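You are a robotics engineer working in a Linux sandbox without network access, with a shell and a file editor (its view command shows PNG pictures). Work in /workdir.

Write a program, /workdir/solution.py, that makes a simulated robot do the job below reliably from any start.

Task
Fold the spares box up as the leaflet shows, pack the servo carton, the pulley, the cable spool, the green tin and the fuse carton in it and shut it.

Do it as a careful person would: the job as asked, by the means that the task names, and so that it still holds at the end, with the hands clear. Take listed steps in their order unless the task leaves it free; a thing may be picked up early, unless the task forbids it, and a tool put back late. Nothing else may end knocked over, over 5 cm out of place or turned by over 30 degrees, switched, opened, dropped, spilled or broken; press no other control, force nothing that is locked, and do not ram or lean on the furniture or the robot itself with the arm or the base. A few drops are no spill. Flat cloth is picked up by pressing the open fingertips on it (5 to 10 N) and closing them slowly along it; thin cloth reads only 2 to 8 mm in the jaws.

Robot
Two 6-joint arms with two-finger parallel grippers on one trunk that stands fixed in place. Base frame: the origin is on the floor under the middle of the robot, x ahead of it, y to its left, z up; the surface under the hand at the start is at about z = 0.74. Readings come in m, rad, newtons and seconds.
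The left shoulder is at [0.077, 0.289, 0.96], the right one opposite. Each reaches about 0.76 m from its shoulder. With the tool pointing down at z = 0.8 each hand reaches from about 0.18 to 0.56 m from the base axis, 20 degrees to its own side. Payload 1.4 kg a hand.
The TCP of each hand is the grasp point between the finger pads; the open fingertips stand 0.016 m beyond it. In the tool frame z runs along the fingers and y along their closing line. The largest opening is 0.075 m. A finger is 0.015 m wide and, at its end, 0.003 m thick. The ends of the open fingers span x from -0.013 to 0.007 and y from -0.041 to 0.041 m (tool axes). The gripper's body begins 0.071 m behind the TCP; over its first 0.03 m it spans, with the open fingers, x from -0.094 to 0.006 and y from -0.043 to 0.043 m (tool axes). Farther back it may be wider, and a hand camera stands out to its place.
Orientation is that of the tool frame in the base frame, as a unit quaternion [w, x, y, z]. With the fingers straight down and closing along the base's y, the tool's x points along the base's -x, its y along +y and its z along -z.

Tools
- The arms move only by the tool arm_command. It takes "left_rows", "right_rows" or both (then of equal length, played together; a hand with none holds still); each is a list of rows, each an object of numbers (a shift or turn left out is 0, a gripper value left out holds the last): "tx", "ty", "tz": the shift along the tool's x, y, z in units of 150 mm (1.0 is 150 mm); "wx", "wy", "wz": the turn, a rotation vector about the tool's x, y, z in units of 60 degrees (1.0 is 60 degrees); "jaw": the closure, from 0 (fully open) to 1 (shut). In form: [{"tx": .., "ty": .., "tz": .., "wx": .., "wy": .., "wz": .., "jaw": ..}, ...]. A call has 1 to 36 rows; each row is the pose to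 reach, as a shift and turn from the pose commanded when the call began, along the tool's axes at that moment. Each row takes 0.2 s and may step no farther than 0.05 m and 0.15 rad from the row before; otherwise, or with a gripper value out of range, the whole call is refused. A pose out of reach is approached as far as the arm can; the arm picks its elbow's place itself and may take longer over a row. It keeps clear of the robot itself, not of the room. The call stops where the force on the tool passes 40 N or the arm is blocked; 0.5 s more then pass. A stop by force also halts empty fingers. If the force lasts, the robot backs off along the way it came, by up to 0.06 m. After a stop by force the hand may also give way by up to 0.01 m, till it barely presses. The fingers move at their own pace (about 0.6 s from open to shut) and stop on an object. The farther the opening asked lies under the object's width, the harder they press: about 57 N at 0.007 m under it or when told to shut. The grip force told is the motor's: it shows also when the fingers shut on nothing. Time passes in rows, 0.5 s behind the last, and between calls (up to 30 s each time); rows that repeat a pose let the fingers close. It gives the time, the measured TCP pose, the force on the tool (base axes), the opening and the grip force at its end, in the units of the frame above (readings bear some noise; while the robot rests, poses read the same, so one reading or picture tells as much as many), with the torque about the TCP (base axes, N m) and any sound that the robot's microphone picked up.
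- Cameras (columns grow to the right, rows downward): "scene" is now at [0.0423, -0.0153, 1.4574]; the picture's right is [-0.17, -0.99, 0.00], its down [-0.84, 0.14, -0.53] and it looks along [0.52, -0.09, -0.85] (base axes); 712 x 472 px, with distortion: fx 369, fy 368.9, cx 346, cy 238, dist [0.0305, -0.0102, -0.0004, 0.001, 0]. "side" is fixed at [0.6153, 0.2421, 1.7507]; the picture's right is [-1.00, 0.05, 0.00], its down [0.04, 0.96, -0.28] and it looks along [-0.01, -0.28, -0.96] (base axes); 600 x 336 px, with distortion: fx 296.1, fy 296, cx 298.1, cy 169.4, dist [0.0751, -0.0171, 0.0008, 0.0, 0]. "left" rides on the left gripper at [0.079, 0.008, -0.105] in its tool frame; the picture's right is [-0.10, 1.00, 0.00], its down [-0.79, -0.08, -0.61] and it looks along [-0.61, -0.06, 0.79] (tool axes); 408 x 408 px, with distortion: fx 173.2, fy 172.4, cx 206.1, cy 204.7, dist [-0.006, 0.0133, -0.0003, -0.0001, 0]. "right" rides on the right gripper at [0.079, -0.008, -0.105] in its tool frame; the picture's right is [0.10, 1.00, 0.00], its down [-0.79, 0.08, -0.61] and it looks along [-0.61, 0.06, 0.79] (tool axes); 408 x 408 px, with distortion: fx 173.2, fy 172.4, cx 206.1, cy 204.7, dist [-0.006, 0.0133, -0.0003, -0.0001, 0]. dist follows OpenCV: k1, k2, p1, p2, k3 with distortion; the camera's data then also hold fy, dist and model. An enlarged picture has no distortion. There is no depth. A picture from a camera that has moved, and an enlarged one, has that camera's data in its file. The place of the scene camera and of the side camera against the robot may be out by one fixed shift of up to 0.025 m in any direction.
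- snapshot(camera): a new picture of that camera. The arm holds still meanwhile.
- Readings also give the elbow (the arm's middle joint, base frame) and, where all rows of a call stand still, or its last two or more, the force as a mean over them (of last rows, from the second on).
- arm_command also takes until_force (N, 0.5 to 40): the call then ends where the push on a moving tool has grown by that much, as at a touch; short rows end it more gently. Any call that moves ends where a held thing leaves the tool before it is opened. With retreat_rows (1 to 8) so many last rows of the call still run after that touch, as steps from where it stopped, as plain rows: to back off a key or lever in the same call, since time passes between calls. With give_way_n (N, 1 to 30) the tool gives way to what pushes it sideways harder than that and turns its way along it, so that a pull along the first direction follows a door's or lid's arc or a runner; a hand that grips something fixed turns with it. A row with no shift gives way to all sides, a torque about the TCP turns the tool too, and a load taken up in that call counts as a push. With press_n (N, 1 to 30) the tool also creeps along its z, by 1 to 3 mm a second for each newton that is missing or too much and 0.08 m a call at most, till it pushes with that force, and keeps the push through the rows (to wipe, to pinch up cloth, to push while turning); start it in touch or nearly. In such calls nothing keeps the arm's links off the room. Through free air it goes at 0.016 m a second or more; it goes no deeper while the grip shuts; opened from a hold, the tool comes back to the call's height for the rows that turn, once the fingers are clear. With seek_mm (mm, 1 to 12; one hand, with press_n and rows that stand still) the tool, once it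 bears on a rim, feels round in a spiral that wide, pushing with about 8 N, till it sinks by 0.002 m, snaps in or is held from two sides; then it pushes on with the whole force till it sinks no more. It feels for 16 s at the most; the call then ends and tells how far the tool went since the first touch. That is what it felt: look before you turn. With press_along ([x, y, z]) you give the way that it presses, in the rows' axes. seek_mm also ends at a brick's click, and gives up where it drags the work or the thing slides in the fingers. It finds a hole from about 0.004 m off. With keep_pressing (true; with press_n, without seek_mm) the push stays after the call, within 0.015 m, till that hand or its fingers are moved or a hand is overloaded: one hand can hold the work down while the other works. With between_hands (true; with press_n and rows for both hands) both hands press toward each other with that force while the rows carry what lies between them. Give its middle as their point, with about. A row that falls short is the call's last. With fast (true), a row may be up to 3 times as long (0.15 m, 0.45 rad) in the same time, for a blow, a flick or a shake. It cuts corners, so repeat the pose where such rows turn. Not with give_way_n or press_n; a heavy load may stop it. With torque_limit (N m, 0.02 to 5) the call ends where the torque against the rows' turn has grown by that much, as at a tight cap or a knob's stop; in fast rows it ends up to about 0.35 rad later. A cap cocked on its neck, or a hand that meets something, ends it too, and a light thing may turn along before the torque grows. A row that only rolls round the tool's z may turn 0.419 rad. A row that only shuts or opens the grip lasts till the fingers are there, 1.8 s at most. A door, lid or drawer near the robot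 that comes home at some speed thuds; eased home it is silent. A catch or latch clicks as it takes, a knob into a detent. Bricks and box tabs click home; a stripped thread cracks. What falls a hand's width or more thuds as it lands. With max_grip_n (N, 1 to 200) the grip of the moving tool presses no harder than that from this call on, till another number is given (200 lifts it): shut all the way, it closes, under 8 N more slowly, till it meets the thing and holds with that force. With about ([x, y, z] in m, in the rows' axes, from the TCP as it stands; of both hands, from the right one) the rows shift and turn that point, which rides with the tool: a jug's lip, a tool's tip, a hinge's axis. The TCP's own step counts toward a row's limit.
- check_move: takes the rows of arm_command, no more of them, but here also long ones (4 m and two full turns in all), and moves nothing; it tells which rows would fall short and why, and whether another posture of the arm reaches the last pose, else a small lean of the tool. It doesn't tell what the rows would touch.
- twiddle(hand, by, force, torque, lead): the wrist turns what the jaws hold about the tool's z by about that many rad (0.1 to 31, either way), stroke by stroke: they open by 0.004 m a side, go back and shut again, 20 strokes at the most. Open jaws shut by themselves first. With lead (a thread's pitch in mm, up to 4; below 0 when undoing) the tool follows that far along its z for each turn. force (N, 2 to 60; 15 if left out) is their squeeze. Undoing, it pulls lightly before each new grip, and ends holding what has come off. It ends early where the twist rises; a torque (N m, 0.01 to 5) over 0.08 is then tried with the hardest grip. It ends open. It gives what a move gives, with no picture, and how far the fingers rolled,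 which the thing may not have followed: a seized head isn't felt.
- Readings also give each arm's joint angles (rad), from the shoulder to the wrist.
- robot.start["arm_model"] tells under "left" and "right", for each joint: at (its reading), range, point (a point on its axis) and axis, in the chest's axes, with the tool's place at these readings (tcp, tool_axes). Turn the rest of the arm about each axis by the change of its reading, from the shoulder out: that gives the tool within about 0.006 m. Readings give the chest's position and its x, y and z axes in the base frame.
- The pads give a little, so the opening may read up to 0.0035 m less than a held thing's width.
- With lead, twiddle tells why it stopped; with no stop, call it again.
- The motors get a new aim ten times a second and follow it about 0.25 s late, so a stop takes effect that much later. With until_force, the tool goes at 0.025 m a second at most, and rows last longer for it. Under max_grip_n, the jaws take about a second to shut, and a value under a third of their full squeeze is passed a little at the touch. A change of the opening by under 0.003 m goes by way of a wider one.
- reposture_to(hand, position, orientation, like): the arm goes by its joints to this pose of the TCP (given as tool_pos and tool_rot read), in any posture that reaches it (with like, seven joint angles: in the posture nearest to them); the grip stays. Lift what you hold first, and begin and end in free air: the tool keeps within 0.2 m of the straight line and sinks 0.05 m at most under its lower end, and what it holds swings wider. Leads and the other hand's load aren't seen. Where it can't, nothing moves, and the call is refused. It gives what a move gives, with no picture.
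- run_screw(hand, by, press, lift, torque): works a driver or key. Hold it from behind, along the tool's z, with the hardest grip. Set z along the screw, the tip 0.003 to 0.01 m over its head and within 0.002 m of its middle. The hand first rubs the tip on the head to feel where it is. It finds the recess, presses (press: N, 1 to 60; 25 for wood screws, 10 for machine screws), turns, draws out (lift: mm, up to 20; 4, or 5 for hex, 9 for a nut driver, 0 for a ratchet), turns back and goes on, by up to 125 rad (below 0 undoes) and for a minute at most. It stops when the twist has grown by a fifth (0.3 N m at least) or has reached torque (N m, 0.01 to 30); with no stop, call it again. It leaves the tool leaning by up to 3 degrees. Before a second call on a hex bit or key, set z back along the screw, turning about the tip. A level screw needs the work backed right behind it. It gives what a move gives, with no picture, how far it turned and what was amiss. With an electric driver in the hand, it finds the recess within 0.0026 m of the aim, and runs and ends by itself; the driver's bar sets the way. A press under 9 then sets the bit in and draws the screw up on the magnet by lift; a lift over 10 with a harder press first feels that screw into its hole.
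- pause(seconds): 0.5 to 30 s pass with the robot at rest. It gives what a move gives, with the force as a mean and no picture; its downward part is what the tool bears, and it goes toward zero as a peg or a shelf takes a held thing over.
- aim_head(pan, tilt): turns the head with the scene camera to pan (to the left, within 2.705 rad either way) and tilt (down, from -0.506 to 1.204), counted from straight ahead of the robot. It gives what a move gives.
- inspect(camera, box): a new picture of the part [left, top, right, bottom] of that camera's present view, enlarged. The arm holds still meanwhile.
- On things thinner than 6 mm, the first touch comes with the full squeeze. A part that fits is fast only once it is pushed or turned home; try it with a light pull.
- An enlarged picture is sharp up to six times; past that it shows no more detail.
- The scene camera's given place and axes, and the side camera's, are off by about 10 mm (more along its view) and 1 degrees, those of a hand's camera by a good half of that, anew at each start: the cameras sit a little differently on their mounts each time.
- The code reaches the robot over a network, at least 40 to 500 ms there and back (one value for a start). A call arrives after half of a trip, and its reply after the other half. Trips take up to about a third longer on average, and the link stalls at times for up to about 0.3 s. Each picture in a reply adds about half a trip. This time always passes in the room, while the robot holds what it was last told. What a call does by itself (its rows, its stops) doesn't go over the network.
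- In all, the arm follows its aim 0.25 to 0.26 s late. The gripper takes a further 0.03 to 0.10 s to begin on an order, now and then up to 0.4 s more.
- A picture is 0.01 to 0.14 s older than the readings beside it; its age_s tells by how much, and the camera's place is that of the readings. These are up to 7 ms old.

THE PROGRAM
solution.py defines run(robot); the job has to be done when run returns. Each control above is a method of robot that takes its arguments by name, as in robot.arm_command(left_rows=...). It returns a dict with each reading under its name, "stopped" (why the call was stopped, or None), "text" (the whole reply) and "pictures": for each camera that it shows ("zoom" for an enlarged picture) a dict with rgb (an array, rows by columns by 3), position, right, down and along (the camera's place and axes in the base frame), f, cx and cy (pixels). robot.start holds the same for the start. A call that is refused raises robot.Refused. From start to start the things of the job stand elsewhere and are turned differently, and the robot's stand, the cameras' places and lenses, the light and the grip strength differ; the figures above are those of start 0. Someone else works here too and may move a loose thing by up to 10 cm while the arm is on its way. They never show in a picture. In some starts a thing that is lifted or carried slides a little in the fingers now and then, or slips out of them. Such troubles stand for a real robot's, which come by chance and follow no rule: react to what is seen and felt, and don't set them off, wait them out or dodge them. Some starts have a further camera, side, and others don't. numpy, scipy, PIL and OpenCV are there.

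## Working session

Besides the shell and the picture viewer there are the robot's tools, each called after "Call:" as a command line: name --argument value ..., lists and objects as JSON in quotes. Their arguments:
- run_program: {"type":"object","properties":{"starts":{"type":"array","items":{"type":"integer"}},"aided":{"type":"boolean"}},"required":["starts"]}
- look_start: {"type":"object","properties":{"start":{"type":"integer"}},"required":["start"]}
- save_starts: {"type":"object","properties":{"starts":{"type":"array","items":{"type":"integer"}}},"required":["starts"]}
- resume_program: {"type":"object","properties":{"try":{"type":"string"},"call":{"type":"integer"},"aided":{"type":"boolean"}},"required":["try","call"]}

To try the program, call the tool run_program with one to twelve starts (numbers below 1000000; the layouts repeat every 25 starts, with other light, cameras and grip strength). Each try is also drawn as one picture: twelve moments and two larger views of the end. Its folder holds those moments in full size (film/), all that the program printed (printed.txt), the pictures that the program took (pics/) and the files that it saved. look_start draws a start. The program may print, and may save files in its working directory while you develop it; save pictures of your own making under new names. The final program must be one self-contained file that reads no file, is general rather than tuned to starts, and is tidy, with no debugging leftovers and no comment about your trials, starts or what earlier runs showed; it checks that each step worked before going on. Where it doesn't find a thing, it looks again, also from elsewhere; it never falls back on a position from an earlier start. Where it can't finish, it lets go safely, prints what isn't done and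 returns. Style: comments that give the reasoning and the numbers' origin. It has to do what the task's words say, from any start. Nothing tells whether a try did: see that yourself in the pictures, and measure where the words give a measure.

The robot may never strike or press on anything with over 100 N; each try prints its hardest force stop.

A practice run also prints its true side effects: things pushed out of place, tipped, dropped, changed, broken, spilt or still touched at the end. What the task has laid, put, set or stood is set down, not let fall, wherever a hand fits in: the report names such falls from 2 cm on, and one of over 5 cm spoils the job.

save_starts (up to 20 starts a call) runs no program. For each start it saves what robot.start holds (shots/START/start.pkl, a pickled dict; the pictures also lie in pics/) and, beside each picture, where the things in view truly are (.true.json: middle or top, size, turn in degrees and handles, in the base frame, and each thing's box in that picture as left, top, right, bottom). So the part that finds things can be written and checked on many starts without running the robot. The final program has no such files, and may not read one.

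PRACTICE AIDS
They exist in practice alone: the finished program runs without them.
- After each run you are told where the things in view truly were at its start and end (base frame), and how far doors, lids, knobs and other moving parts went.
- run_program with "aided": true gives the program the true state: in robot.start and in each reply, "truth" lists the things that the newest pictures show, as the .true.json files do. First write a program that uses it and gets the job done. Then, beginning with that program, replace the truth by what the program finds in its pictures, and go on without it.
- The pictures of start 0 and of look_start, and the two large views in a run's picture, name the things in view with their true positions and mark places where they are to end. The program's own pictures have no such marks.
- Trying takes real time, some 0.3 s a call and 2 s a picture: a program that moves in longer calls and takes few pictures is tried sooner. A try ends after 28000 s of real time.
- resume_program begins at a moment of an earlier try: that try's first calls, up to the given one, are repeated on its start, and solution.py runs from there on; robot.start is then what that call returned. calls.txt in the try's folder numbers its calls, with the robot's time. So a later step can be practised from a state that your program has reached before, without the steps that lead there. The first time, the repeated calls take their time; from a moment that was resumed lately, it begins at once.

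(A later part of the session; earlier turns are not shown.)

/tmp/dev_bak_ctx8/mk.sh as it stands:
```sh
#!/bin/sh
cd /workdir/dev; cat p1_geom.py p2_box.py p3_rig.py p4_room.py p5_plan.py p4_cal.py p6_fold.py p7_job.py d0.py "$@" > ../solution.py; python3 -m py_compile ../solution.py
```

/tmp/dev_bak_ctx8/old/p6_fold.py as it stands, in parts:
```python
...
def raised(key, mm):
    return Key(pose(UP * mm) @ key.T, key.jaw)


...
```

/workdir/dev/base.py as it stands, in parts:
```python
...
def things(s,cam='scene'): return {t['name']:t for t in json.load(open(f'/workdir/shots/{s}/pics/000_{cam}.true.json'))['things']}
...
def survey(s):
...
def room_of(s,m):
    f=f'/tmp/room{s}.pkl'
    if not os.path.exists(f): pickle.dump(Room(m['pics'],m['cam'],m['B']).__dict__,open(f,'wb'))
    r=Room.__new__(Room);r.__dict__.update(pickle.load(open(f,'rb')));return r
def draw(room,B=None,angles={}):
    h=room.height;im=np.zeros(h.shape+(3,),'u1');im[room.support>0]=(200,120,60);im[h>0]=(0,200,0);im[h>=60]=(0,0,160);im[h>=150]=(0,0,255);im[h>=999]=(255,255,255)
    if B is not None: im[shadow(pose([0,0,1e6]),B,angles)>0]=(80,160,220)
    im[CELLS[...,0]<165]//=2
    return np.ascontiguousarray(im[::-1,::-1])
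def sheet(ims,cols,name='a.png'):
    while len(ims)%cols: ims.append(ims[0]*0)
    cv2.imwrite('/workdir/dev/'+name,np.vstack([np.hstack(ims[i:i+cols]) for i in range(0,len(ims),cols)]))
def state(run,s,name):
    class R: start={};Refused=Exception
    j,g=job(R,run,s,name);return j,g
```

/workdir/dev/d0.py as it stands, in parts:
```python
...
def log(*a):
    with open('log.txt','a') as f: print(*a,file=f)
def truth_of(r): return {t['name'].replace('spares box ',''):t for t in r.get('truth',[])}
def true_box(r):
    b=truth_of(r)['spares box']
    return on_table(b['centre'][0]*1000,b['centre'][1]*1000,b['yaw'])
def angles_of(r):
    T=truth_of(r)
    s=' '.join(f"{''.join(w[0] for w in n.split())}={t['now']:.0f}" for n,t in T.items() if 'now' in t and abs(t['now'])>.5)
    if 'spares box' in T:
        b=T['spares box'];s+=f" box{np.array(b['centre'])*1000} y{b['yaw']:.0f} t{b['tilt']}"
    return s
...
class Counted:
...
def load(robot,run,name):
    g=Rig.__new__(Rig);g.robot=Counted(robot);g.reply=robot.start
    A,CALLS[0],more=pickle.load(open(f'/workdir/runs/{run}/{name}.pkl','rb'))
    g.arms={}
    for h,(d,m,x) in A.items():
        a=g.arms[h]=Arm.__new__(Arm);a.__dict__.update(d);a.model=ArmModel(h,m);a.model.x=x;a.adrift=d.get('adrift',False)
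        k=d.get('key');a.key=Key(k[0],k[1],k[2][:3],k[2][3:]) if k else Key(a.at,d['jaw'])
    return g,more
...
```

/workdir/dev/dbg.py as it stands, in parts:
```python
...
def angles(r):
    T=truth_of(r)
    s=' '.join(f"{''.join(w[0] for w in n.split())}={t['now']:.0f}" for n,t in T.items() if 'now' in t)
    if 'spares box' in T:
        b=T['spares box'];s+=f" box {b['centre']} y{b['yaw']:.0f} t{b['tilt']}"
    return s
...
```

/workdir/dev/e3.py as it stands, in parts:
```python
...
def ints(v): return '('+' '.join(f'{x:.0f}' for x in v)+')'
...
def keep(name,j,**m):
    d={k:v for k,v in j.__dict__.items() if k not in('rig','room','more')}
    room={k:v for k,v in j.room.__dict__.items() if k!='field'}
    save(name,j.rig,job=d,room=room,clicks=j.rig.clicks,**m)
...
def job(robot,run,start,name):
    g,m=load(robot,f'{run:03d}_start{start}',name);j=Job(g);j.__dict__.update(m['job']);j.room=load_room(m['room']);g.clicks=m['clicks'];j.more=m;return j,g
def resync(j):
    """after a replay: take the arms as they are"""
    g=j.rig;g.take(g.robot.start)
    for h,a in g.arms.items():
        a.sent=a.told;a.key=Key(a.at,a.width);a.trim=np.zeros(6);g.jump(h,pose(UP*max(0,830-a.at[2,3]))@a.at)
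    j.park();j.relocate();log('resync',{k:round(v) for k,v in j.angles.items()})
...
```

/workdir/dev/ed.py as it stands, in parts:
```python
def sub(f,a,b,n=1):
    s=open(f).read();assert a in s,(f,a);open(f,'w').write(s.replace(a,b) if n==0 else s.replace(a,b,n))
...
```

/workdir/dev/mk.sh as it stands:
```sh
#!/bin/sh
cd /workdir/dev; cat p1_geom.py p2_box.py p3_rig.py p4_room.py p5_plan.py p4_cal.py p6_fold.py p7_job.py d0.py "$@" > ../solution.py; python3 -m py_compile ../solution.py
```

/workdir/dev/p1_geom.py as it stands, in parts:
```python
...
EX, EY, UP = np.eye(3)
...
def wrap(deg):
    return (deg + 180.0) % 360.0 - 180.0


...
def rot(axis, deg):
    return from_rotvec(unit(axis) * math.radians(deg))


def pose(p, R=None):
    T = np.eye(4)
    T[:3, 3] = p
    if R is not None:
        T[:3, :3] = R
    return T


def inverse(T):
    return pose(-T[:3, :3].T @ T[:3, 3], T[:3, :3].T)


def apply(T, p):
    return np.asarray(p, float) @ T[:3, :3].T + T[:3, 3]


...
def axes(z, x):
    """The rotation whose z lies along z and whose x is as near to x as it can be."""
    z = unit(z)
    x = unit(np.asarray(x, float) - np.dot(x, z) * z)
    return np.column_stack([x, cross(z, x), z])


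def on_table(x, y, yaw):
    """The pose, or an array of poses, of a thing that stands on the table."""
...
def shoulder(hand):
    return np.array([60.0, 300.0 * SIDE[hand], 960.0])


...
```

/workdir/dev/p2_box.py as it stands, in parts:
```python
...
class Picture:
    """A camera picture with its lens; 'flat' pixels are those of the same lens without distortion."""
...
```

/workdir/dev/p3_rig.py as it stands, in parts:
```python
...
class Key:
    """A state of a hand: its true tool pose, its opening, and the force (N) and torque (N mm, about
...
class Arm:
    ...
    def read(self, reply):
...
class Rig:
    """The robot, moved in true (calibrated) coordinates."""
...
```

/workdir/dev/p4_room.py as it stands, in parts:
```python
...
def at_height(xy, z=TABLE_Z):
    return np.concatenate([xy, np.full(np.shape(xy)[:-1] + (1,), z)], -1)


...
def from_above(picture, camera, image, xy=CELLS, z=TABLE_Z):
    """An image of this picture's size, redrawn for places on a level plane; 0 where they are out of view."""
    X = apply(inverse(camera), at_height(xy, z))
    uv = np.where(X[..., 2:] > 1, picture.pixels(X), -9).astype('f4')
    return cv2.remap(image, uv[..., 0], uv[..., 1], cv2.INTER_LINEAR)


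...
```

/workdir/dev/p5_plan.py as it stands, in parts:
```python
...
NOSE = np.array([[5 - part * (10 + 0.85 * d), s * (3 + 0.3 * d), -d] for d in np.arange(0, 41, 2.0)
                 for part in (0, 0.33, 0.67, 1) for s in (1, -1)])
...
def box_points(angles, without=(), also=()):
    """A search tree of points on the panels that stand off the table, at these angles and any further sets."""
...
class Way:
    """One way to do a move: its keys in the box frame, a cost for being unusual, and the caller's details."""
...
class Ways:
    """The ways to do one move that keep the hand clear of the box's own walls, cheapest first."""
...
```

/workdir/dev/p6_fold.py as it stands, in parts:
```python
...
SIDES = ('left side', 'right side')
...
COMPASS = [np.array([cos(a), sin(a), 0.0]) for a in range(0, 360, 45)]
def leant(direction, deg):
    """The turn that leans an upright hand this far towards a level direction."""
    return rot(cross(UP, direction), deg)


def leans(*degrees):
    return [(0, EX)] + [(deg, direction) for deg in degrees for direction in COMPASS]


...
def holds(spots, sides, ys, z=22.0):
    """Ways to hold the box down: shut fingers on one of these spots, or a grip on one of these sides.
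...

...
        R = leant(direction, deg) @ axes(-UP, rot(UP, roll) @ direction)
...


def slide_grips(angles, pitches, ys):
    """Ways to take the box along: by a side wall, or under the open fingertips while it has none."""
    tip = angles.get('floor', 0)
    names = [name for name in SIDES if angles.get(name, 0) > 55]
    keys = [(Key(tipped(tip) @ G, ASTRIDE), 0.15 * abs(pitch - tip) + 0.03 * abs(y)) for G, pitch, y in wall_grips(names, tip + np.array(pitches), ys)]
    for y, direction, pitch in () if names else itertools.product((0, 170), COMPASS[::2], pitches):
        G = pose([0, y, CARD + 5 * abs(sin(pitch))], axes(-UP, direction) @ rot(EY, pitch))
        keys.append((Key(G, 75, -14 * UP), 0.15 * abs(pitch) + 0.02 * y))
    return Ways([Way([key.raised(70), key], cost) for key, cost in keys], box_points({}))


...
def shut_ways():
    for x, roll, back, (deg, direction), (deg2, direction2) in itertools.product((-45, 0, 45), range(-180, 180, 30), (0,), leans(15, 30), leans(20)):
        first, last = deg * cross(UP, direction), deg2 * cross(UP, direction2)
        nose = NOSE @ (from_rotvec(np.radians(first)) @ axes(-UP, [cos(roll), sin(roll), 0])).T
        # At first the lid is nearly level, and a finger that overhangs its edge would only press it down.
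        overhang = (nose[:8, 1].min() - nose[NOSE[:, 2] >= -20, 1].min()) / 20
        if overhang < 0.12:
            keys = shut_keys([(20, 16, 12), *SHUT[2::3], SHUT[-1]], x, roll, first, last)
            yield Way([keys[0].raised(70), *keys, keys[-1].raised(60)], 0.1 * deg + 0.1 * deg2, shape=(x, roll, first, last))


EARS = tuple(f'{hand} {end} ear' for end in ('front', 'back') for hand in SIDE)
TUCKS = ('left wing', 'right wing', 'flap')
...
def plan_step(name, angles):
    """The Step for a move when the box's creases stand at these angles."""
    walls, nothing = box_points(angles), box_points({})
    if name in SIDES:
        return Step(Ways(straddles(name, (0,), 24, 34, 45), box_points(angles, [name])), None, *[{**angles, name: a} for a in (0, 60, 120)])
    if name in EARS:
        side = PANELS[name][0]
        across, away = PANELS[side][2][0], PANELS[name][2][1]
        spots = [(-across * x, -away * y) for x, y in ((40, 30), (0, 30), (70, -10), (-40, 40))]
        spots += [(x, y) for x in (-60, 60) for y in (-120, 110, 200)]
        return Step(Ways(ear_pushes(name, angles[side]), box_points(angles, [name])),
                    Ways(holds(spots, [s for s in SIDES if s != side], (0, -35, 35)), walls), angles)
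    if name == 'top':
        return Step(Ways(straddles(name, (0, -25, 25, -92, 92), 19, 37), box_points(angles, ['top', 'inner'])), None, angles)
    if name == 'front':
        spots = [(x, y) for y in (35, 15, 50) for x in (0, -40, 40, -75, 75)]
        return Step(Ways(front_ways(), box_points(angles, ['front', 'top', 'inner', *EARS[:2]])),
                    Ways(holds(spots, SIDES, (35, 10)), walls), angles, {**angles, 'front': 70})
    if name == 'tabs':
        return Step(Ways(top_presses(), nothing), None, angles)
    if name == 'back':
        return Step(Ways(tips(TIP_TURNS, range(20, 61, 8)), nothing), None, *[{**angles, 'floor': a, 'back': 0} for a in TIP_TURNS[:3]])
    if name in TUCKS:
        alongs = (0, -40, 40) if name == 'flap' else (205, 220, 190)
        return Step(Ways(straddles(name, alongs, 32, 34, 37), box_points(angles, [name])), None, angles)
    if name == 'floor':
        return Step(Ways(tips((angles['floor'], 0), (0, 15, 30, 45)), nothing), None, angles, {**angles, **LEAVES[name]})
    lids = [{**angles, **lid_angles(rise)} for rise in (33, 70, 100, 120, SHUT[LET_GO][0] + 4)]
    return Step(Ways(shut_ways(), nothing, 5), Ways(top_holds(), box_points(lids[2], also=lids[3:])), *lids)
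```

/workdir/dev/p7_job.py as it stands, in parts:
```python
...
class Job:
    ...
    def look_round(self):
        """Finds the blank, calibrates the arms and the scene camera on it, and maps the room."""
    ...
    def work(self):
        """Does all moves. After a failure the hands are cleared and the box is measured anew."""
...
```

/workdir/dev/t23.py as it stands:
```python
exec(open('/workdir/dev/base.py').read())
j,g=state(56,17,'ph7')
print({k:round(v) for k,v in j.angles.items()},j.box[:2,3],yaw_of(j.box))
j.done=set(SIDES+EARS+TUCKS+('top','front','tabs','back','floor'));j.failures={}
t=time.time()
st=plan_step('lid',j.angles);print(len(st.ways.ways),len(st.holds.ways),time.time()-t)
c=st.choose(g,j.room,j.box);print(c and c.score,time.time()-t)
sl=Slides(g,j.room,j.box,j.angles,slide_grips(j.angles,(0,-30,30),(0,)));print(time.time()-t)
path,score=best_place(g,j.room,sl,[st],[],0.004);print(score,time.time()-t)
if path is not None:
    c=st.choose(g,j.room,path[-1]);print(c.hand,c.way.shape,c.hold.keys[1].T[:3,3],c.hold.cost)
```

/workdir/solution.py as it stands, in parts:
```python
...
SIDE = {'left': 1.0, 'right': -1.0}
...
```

```bash
cd /workdir/dev; cat ed.py; cat > /tmp/x.py <<'E'
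import sys;sys.path.insert(0,'/workdir/dev')
from ed import *
sub('p6_fold.py','''def slide_grips(''','''def top_holds():
    """Ways to hold the box down by the front wall's top, leaning out of the lid's way."""
    for x, deg, direction, roll in itertools.product((-60, 0, 60), (20, 32, 44), COMPASS[4:] + COMPASS[:1], range(0, 360, 45)):
        R = leant(direction, deg) @ axes(-UP, rot(UP, roll) @ direction)
        ends = NOSE[:8] @ R.T
        lowest = np.average(ends, axis=0, weights=np.exp(-ends[:, 2]))
        key = Key(pose([x, -72.5, 47] - lowest, R), 0, [0, 1.5, -12])
        yield Way([key.raised(50), key], 0.05 * deg + 2 * abs(R[1, 1]))


def slide_grips(''')
sub('p6_fold.py',"Ways(holds([], SIDES, (-50, -35), 27), box_points(lids[2], also=lids[3:]))","Ways(top_holds(), box_points(lids[2], also=lids[3:]))")
sub('p6_fold.py',"itertools.product((-55, 55), range(-180, 180, 30), (0,), leans(15, 30), leans(20))","itertools.product((-45, 0, 45), range(-180, 180, 30), (0,), leans(15, 30), leans(20))")
E
python3 /tmp/x.py; python3 t23.py
```

```text
def sub(f,a,b,n=1):
    s=open(f).read();assert a in s,(f,a);open(f,'w').write(s.replace(a,b) if n==0 else s.replace(a,b,n))
def between(f,a,b,new):
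    """replace from the start of a up to (not including) b"""
    s=open(f).read();i=s.index(a);j=s.index(b,i) if b else len(s);open(f,'w').write(s[:i]+new+s[j:])
{'right side': 90, 'left side': 90, 'left front ear': 90, 'left back ear': 88, 'right front ear': 90, 'right back ear': 90, 'top': 90, 'inner': 90, 'front': 90, 'floor': 0, 'back': 10, 'left wing': 75, 'right wing': 78, 'flap': 93} [511.6 -25.5] 39.729954755148384
1269 175 11.08047342300415
18.50337422178403 11.220334529876709
28.95542311668396
place (440 60 40) (21) evals 19 cost 134
20.7006788808709 95.06019258499146
left (0, -150, array([-10.6,  10.6,   0. ]), array([0., 0., 0.])) [-58.3 -70.8  48.5] 2.7993211191291003
```

```bash
cd /workdir/dev; cat > e2.py <<'E'
@guarded
def run(robot):
    j=Job(Rig(Counted(robot)))
    j.look_round();keep('cal',j)
    j.work();log('DONE')
E
cat > e4.py <<'E'
@guarded
def run(robot):
    j,g=job(robot,56,17,'ph7');j.done=set(SIDES+EARS+TUCKS+('top','front','tabs','back','floor'));j.failures={}
    log(angles_of(robot.start))
    j.angles['back']=31
    resync(j);log(angles_of(g.reply))
    j.work();log('DONE',angles_of(g.reply))
E
./mk.sh e3.py e4.py
```

```text
(no output)
```

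Call:
resume_program --try "056_start17" --call 390 --aided true

```text
start 17: the program ran to its end; ended at 1148 s after 10 calls; force stops 0; side effects: none; picture: runs/057_start17/film.png
truly, at the start (base frame, m): spares box middle [0.297, 0.107, 0.741], turned -83.0 degrees; servo carton middle [0.537, 0.485, 0.757], turned -99.0 degrees; spares box inside top [0.299, 0.107, 0.743], turned -83.0 degrees; pulley middle [0.516, 0.387, 0.756], turned -99.0 degrees; cable spool middle [0.438, 0.502, 0.756], turned -99.0 degrees; green tin middle [0.398, 0.406, 0.756], turned -99.0 degrees; fuse carton middle [0.345, 0.507, 0.755], turned -99.0 degrees; spares box right side middle [0.314, -0.026, 0.741], turned to 0.0 degrees (shut 90.0, open 0.0); spares box right front ear middle [0.213, -0.039, 0.741], turned to -0.0 degrees (shut 90.0, open 0.0); spares box front wall middle [0.198, 0.094, 0.741], turned to -0.0 degrees (shut 90.0, open 0.0); spares box wall top middle [0.173, 0.091, 0.741], turned to -0.0 degrees (shut 90.0, open 0.0); spares box right back ear middle [0.412, -0.013, 0.741], turned to 0.0 degrees (shut 90.0, open 0.0); spares box inner wall middle [0.148, 0.087, 0.741], turned to -0.0 degrees (shut 90.0, open 0.0); spares box back wall middle [0.395, 0.12, 0.741], turned to -0.0 degrees (shut 90.0, open 0.0); spares box left side middle [0.28, 0.24, 0.741], turned to 0.0 degrees (shut 90.0, open 0.0); spares box left front ear middle [0.179, 0.227, 0.741], turned to -0.0 degrees (shut 90.0, open 0.0)
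truly, at the end (base frame, m): spares box middle [0.482, -0.035, 0.742], turned 17.0 degrees; servo carton middle [0.537, 0.485, 0.757], turned -99.0 degrees; spares box inside top [0.481, -0.034, 0.743], turned 17.0 degrees; pulley middle [0.516, 0.387, 0.756], turned -99.0 degrees; cable spool middle [0.438, 0.502, 0.756], turned -99.0 degrees; green tin middle [0.398, 0.406, 0.756], turned -99.0 degrees; fuse carton middle [0.345, 0.507, 0.755], turned -99.0 degrees; spares box lid flap middle [0.401, 0.236, 0.742], turned to 0.4 degrees (shut 90.0, open 0.0); spares box left lid wing middle [0.307, 0.117, 0.742], turned to 0.4 degrees (shut 90.0, open 0.0); spares box lid middle [0.426, 0.15, 0.741], turned to 0.0 degrees (shut 90.0, open 0.0); spares tray middle [0.435, 0.452, 0.746], turned -99.0 degrees; yellow duster middle [0.507, -0.401, 0.756]; teal t-shirt middle [0.389, -0.724, 0.77]; spares box left back ear middle [0.326, 0.021, 0.746], turned to 0.1 degrees (shut 90.0, open 0.0); wash dish middle [0.511, -0.399, 0.753], turned -90.0 degrees; spares box back wall middle [0.453, 0.06, 0.742], turned to -0.0 degrees (shut 90.0, open 0.0)
truly, parts that move: spares box right side turns from 90 (shut) to 0 (open) degrees: 0 at the start, 0 to 135.9 on the way, 80 at the end; spares box right front ear turns from 90 (shut) to 0 (open) degrees: -0 at the start, -3.1 to -0 on the way, -0.6 at the end; spares box front wall turns from 90 (shut) to 0 (open) degrees: -0 at the start, -0.1 to 0.7 on the way, -0 at the end; spares box wall top turns from 90 (shut) to 0 (open) degrees: -0 at the start, -0 to 1.1 on the way, 0.8 at the end; spares box right back ear turns from 90 (shut) to 0 (open) degrees: 0 at the start, -3 to 0.1 on the way, -0.7 at the end;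 spares box inner wall turns from 90 (shut) to 0 (open) degrees: -0 at the start, -0.3 to 0.6 on the way, 0.4 at the end; spares box back wall turns from 90 (shut) to 0 (open) degrees: -0 at the start, -0.3 to 0.2 on the way, -0 at the end; spares box left side turns from 90 (shut) to 0 (open) degrees: 0 at the start, 0 to 65.5 on the way, 12.3 at the end
```

```bash
cd /workdir/runs; ls 057_start17; sed -n '1,3p;60,62p;389,392p' 056_start17/calls.txt | cut -c1-200; echo; wc -l 057_start17/calls.txt; sed -n '1,3p;60,62p;389,392p' 057_start17/calls.txt | cut -c1-200; cat 057_start17/log.txt | cut -c1-200; cat 057_start17/printed.txt | head
```

```text
calls.txt
film
film.png
log.txt
pics
printed.txt
solution.py
1 1.5 s aim_head
2 1.6 s snapshot
3 5.1 s arm_command
60 128.2 s snapshot
61 130.0 s arm_command
62 138.3 s arm_command
389 1134.5 s arm_command
390 1134.6 s snapshot
391 1168.9 s arm_command
392 1173.0 s arm_command

400 057_start17/calls.txt
1 1.5 s aim_head
2 1.6 s snapshot
3 5.1 s arm_command
60 127.2 s snapshot
61 128.9 s arm_command
62 137.2 s arm_command
389 1109.3 s arm_command
390 1109.4 s snapshot
391 1111.9 s reposture_to
392 1112.8 s reposture_to
ls=12 wt=1 rs=80 rfe=-1 box[482. -35. 742.] y17 t0
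   fit right 204 0.3 dz-0.9 b16(1) lw93(1) rw78(3) f87(1) f3(1)
   fit right 428 0.45 dz0.3 b74(0) f-1(1)
CRASH Traceback (most recent call last):
  File "solution.py", line 2240, in run
    try: f(robot)
  File "solution.py", line 2249, in run
    resync(j);log(angles_of(g.reply))
  File "solution.py", line 2237, in resync
    j.park();j.relocate();log('resync',{k:round(v) for k,v in j.angles.items()})
  File "solution.py", line 1721, in relocate
    raise Failed('the box cannot be found')
<run_path>.Failed: the box cannot be found
```

```bash
cd /workdir/dev
cat t15.py | head -30; cat > t24.py <<'E'
exec(open('/workdir/dev/base.py').read())
N=['servo carton','pulley','cable spool','green tin','fuse carton']
for s in range(25):
    t={}
    for cam in ('scene','side','left','right'):
        try: t.update(things(s,cam))
        except Exception: pass
    tr=t.get('spares tray')
    if not tr: print(s,'no tray',[n for n in N if n in t]);continue
    Tr=on_table(tr['centre'][0]*1000,tr['centre'][1]*1000,tr['yaw'])
    print(s,ints(Tr[:2,3]),tr['yaw'],tr['size'],*[(ints(apply(inverse(Tr),np.array(t[n]['centre'])*1000)[:2])+'%d'%wrap(t[n]['yaw']-tr['yaw'])+' r%d'%np.linalg.norm(np.array(t[n]['centre'][:2])*1000-shoulder('left')[:2])) if n in t else '-' for n in N])
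d=glob.glob('/workdir/runs/053_start0/*.pkl');print(d)
for f in d:
    A,_,m=pickle.load(open(f,'rb'));print(f,{k:type(v).__name__ for k,v in m.items()})
E
python3 t24.py
```

```text
exec(open('/workdir/dev/base.py').read())
ITEMS={'servo carton':(56,42,26),'pulley':(48,48,24),'cable spool':(42,42,24),'green tin':(39,39,25),'fuse carton':(46,32,22)}
class Bare:
    def margin(s,b): return (b[...,2]-TABLE_Z+8-RADII-12).min(-1)
def grasps(name):
    L,W,H=ITEMS[name]
    for turn in range(0,360,15 if L==W else 90):
      for skew in ((0,) if L==W else (0,)):
        for pitch in (0,-15,15,-25,25,-35,35,-45,45,-55,55):
            R=rot(UP,turn)@rot(EY,pitch)@axes(-UP,EX)
            k=Key(pose([0,0,4+12]+R[:,2]*7,R),75)
            yield Way([k,k.raised(50)],0.2*abs(pitch),pitch=pitch)
W={n:Ways(grasps(n),box_points({})) for n in ITEMS}
M={h:ArmModel(h,np.eye(4)) for h in SIDE}
for s in range(25):
    T=things(s);
    try: T={**things(s,'side'),**T}
    except Exception: pass
    for c in('left','right'): T={**things(s,c),**T}
    o=[]
    for n in ITEMS:
        if n not in T: o.append('?');continue
        B=on_table(*np.array(T[n]['centre'][:2])*1000,T[n]['yaw']);best=None
        for h in SIDE:
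            m=W[n].margins(M[h],Bare(),[B])[0];sc=np.where(m>=6,m-W[n].cost,-99+m/10);i=sc.argmax()
            if best is None or sc[i]>best[0]: best=sc[i],h,m[i],W[n].ways[i].pitch
        r=min(np.linalg.norm(B[:2,3]-shoulder(h)[:2]) for h in SIDE)
        o.append(f"{r:.0f}{best[1][0]} p{abs(best[3])} m{best[2]:.0f}"+('!!' if best[2]<6 else ''))
    print(s,*o,sep=' | ')
0 no tray ['servo carton', 'pulley', 'cable spool', 'green tin', 'fuse carton']
1 no tray ['servo carton', 'pulley', 'cable spool', 'green tin', 'fuse carton']
2 no tray ['servo carton', 'pulley', 'cable spool', 'green tin', 'fuse carton']
3 no tray ['servo carton', 'pulley', 'cable spool', 'green tin', 'fuse carton']
4 no tray ['servo carton', 'pulley', 'cable spool', 'green tin', 'fuse carton']
5 (550 219) 107.0 [0.22, 0.3, 0.012] (-49 94)0 r442 (52 90)0 r393 (-50 -6)0 r525 (52 -31)0 r504 (-40 -99)0 r602
6 no tray ['servo carton', 'pulley', 'cable spool', 'green tin', 'fuse carton']
7 no tray ['servo carton', 'pulley', 'cable spool', 'green tin', 'fuse carton']
8 no tray ['servo carton', 'pulley', 'cable spool', 'green tin', 'fuse carton']
9 (445 230) 73.0 [0.22, 0.3, 0.012] (-47 95)0 r293 (52 90)0 r314 (-50 -4)0 r392 (51 -30)0 r430 (-41 -97)0 r486
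10 no tray ['servo carton', 'pulley', 'cable spool', 'green tin', 'fuse carton']
11 no tray ['servo carton', 'pulley', 'cable spool', 'green tin', 'fuse carton']
12 (447 216) -146.0 [0.22, 0.3, 0.012] (-48 95)0 r498 (51 90)0 r437 (-50 -5)0 r429 (52 -30)0 r338 (-41 -98)0 r366
13 no tray ['servo carton', 'pulley', 'cable spool', 'green tin', 'fuse carton']
14 (473 233) -137.0 [0.22, 0.3, 0.012] (-47 95)0 r522 (53 89)0 r466 (-50 -5)0 r446 (52 -31)0 r362 (-40 -98)0 r377
15 no tray ['servo carton', 'pulley', 'cable spool', 'green tin', 'fuse carton']
16 (432 503) 139.0 [0.22, 0.3, 0.012] (-49 96)0 r359 (52 90)0 r321 (-50 -5)0 r448 (52 -29)0 r437 (-39 -98)0 r529
17 no tray ['servo carton', 'pulley', 'cable spool', 'green tin', 'fuse carton']
18 (493 189) 168.0 [0.22, 0.3, 0.012] (-48 95)0 r507 (52 90)0 r408 (-50 -5)0 r496 (52 -30)0 r394 (-41 -98)0 r493
19 no tray ['servo carton', 'pulley', 'cable spool', 'green tin', 'fuse carton']
20 no tray ['servo carton', 'pulley', 'cable spool', 'green tin', 'fuse carton']
21 no tray ['servo carton', 'pulley', 'cable spool', 'green tin', 'fuse carton']
22 (440 237) 109.0 [0.22, 0.3, 0.012] (-47 96)0 r335 (52 90)0 r281 (-50 -4)0 r414 (52 -30)0 r391 (-40 -97)0 r489
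23 no tray ['servo carton', 'pulley', 'cable spool', 'green tin', 'fuse carton']
24 no tray ['servo carton', 'pulley', 'cable spool', 'green tin', 'fuse carton']
['/workdir/runs/053_start0/cal.pkl', '/workdir/runs/053_start0/hover.pkl', '/workdir/runs/053_start0/tray.pkl']
/workdir/runs/053_start0/cal.pkl {'B': 'ndarray', 'cam': 'ndarray', 'pics': 'list', 'truth': 'list', 'cal': 'list'}Traceback (most recent call last):
  File "/workdir/dev/t24.py", line 14, in <module>
    A,_,m=pickle.load(open(f,'rb'));print(f,{k:type(v).__name__ for k,v in m.items()})
    ^^^^^
ValueError: not enough values to unpack (expected 3, got 0)
```

```bash
cd /workdir/dev; grep -n "tray.pkl\|hover.pkl" -B12 -A3 ../runs/053_start0/solution.py | tail -48 | cut -c1-220; cat > t24.py <<'E'
exec(open('/workdir/dev/base.py').read())
N=['servo carton','pulley','cable spool','green tin','fuse carton']
for s in range(25):
    t={}
    for cam in ('scene','side','left','right'):
        try: t.update(things(s,cam))
        except Exception: pass
    c=np.array([t[n]['centre'][:2] for n in N])*1000
    print(s,ints(c.mean(0)),*['%d'%min(np.linalg.norm(p-shoulder(h)[:2]) for h in SIDE) for p in c],end=' | ')
print()
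for s in range(14):
    for d in glob.glob(f'/workdir/runs/05[23]_start{s}'):
        for n in('tray','hover'):
            if os.path.exists(d+f'/{n}.pkl'):
                m=pickle.load(open(d+f'/{n}.pkl','rb'));print(s,n,type(m).__name__,len(m),end='; ')
E
python3 t24.py
```

```text
1807-    fit=find_blank(pics[-1],cam)
1808-    guess=inverse(B)@cam
1809-    fit=fit_box(pics[-1],fit.camera,spread(25,1.5),widest=3)
1810-    cam=B@fit.camera
1811-    log('scene',fit.count,fit.share,gap(pics[-1].told,cam)*[1,1,1,57,57,57],'err',(B-true_box(r))[:2,3],yaw_of(B)-yaw_of(true_box(r)))
1812-    room=Room(pics,cam,B)
1813-    save('cal',g,B=B,cam=cam,pics=[p.__dict__ for p in pics],truth=truth,cal=DEBUG['cal'])
1814-    j=Job(g,B,room)
1815-    c=choose(g,room,B,Ways(viewpoints(apply(inverse(B),room.tray[:3,3]),380),j.walls()))
1816-    log('view',c.hand,c.score)
1817-    j.go(c.hand,c.way.keys[0].within(B))
1818-    r=g.robot.snapshot(camera=c.hand);z=g.robot.inspect(camera=c.hand,box=[70,0,342,272])
1819:    pickle.dump((r,z,g[c.hand].camera),open('tray.pkl','wb'))
1820-    items=truth_of(r);off=B@inverse(true_box({'truth':truth}));hov=[]
1821-    for n in ('servo carton','pulley','cable spool','green tin','fuse carton'):
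1822-        if n not in items: continue
1823-        I=inverse(B)@off@on_table(*np.array(items[n]['centre'][:2])*1000,items[n]['yaw']);ws=[]
1824-        for turn,pitch in itertools.product(range(0,360,90 if 'carton' in n else 30),(0,-15,15,-25,25,-35,35)):
1825-            R=rot(UP,turn)@rot(EY,pitch)@axes(-UP,EX)
1826-            ws.append(Way([Key(I@pose([0,0,16]+R[:,2]*7,R),75).raised(60)],0.2*abs(pitch)))
1827-        c=choose(g,room,B,Ways(ws,j.walls()))
1828-        if c is None or c.hand!='left': continue
1829-        j.go(c.hand,c.way.keys[0].within(B))
1830-        hov.append((n,g.robot.inspect(camera=c.hand,box=[102,60,306,264]),g[c.hand].camera,g[c.hand].at))
1831:    pickle.dump(hov,open('hover.pkl','wb'))
1832-    log('done',g.reply['time_s'])
0 (714 66) 744 657 732 627 705 | 1 (590 55) 678 586 594 520 513 | 2 (575 -14) 509 557 548 653 582 | 3 (629 31) 721 637 626 577 535 | 4 (633 28) 542 615 616 702 629 | 5 (543 210) 442 393 525 504 602 | 6 (636 -70) 555 526 649 643 734 | 7 (668 81) 642 730 600 690 586 | 8 (614 45) 671 697 577 588 497 | 9 (433 226) 293 314 392 430 486 | 10 (675 160) 687 729 595 629 521 | 11 (643 -2) 731 644 650 584 557 | 12 (459 211) 498 437 429 338 366 | 13 (572 77) 644 631 544 520 450 | 14 (485 230) 522 466 446 362 377 | 15 (459 204) 320 400 396 479 480 | 16 (430 490) 359 321 448 437 529 | 17 (447 457) 511 464 428 354 352 | 18 (497 177) 507 408 496 394 493 | 19 (552 -3) 493 491 549 612 619 | 20 (645 58) 607 542 677 607 721 | 21 (598 34) 589 680 554 615 520 | 22 (432 227) 335 281 414 391 489 | 23 (557 77) 567 485 589 492 596 | 24 (600 98) 666 601 596 507 529 | 
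0 tray tuple 3; 0 hover list 0; 1 tray tuple 3; 1 hover list 3; 2 tray tuple 3; 3 tray tuple 3; 4 tray tuple 3; 4 hover list 3; 5 tray tuple 3; 5 hover list 5; 7 tray tuple 3; 7 hover list 2; 8 tray tuple 3; 8 hover list 3; 9 tray tuple 3; 10 tray tuple 3; 10 hover list 3; 11 tray tuple 3; 11 hover list 2; 12 tray tuple 3; 12 hover list 5; 13 tray tuple 3; 13 hover list 3; 
```

```bash
cd /workdir/dev; cat > t25.py <<'E'
exec(open('/workdir/dev/base.py').read())
ims=[]
for s in (0,1,3,4,5,7,8,9,10,11,12,13):
    d=glob.glob(f'/workdir/runs/05[23]_start{s}/tray.pkl')[-1]
    r,z,cam=pickle.load(open(d,'rb'))
    ims.append(cv2.resize(z['pictures']['zoom']['rgb'][...,::-1],(380,380),interpolation=cv2.INTER_AREA))
print(z['pictures']['zoom']['rgb'].shape)
sheet(ims,4)
ims=[]
for s in (0,1,2,3,4,6,7,8,10,11,13,19,20,21,16):
    if survey(s): g,m=survey(s);R=room_of(s,m);B=m['B']
    else:
        try: j,g=state(56 if s!=6 else 54,s,'cal');R=j.room;B=j.box
        except Exception as e: print(s,e);continue
    im=draw(R,B)[40:,20:300].copy();cv2.putText(im,str(s),(5,20),0,0.7,(255,255,255),2);ims.append(im)
sheet(ims,5,'b.png')
E
python3 t25.py
```

```text
(408, 408, 3)
```

View /workdir/dev/a.png

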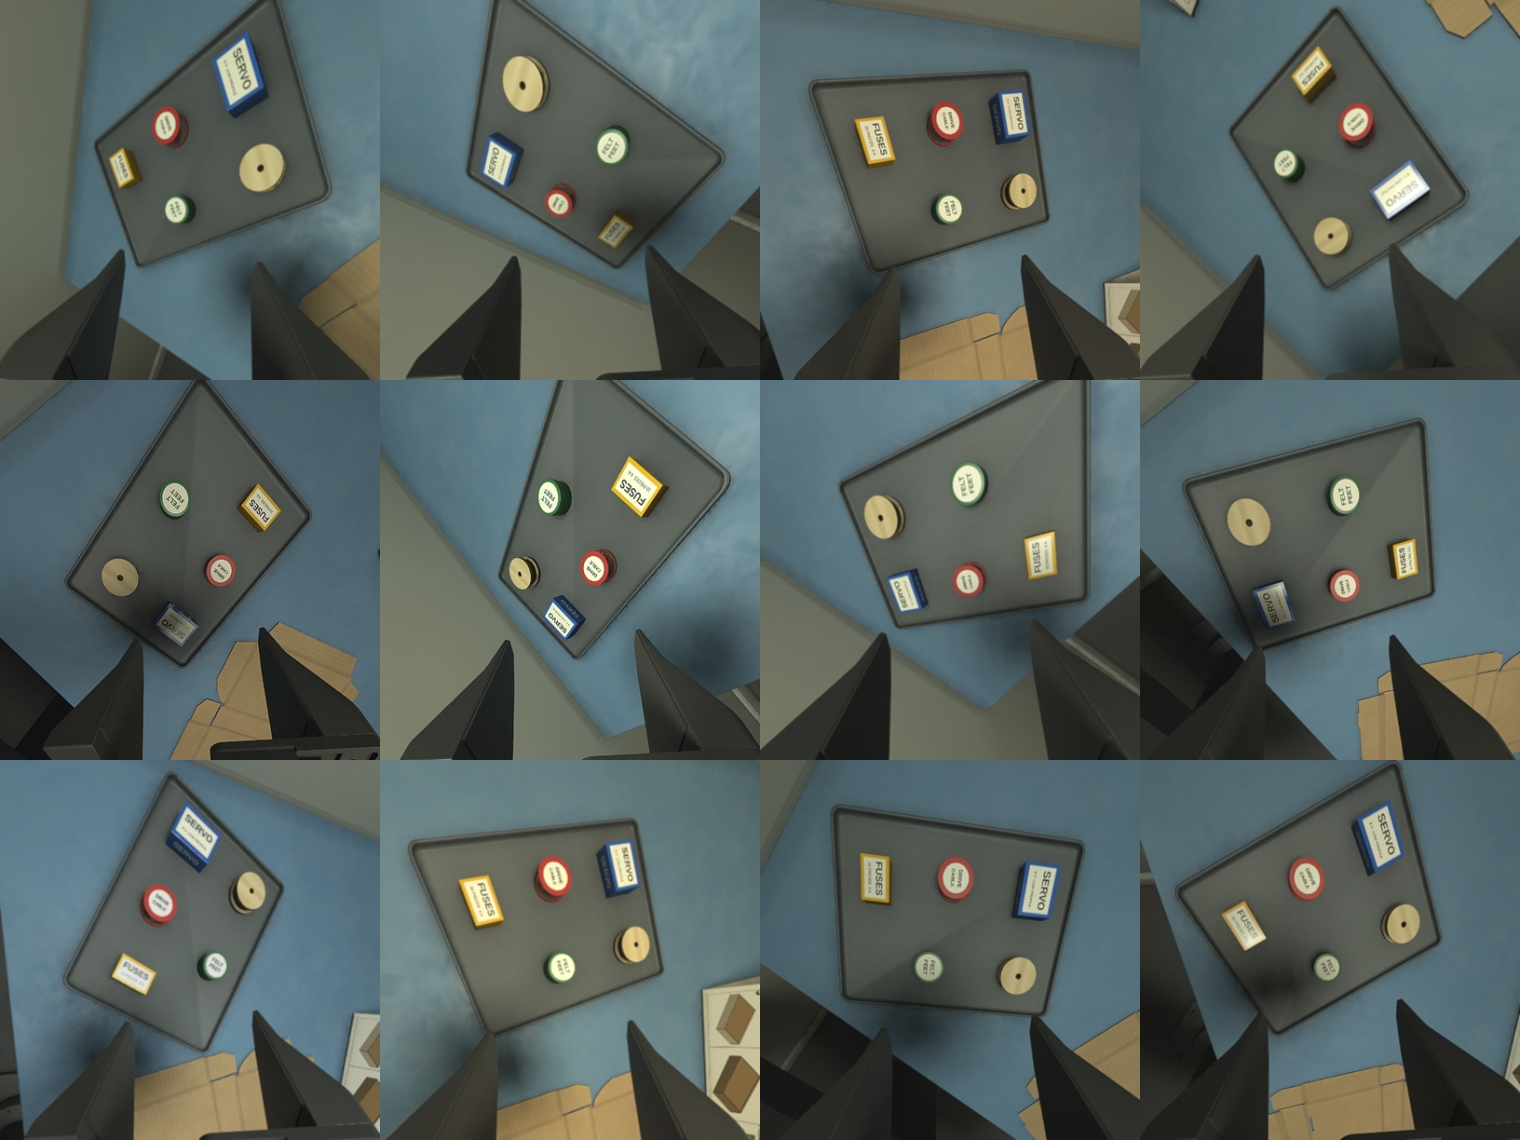

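View /workdir/dev/b.png

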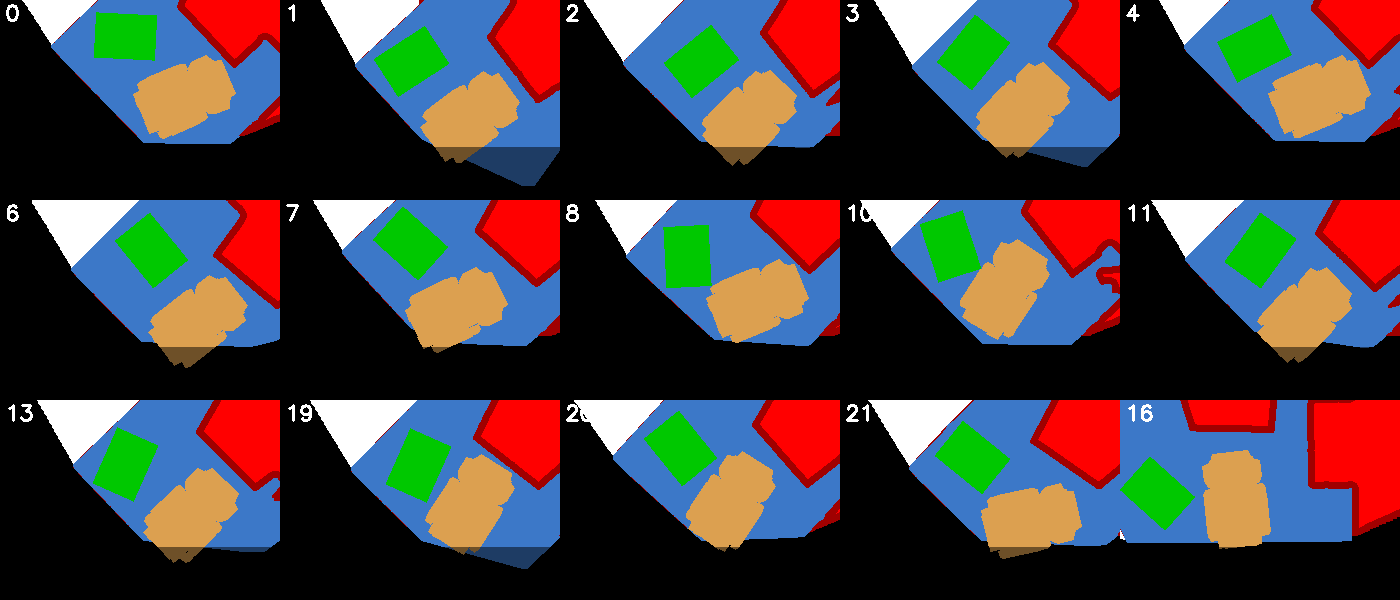

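```bash
cd /workdir/dev; cat > t26.py <<'E'
exec(open('/workdir/dev/base.py').read())
N=['servo carton','pulley','cable spool','green tin','fuse carton'];H=dict(zip(N,(26,24,24,25,22)))
def cases():
    for s in (0,1,2,3,4,5,7,8,9,10,11,12,13):
        d=os.path.dirname(glob.glob(f'/workdir/runs/05[23]_start{s}/tray.pkl')[-1])
        A,_,m=pickle.load(open(d+'/cal.pkl','rb'));off=m['B']@inverse(true_box({'truth':m['truth']}))
        r,z,cam=pickle.load(open(d+'/tray.pkl','rb'));t=truth_of(r)
        P={n:off@on_table(*np.array(t[n]['centre'][:2])*1000,t[n]['yaw']) for n in N+['spares tray'] if n in t}
        yield s,'over',Picture(z['pictures']['zoom']),cam,P,Picture(r['pictures'][list(r['pictures'])[0]])
        if os.path.exists(d+'/hover.pkl'):
            for n,z,cam,at in pickle.load(open(d+'/hover.pkl','rb')): yield s,n,Picture(z['pictures']['zoom']),cam,P,None
if __name__=='__main__':
    rows={n:[] for n in N}
    for s,n,p,cam,P,_ in cases():
        if n=='over': continue
        g=np.stack(np.mgrid[-45:45:0.5,-45:45:0.5],-1);xy=apply(P[n],at_height(g,0))[...,:2]
        im=from_above(p,cam,p.rgb,xy,744+H[n])[...,::-1].copy();im[::20,::20]=(255,0,255);rows[n].append(im)
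    print({n:len(v) for n,v in rows.items()})
    sheet([ (v+[v[0]*0]*8)[k] for v in rows.values() for k in range(8)],8)
E
python3 t26.py
```

```text
{'servo carton': 3, 'pulley': 3, 'cable spool': 8, 'green tin': 7, 'fuse carton': 8}
```

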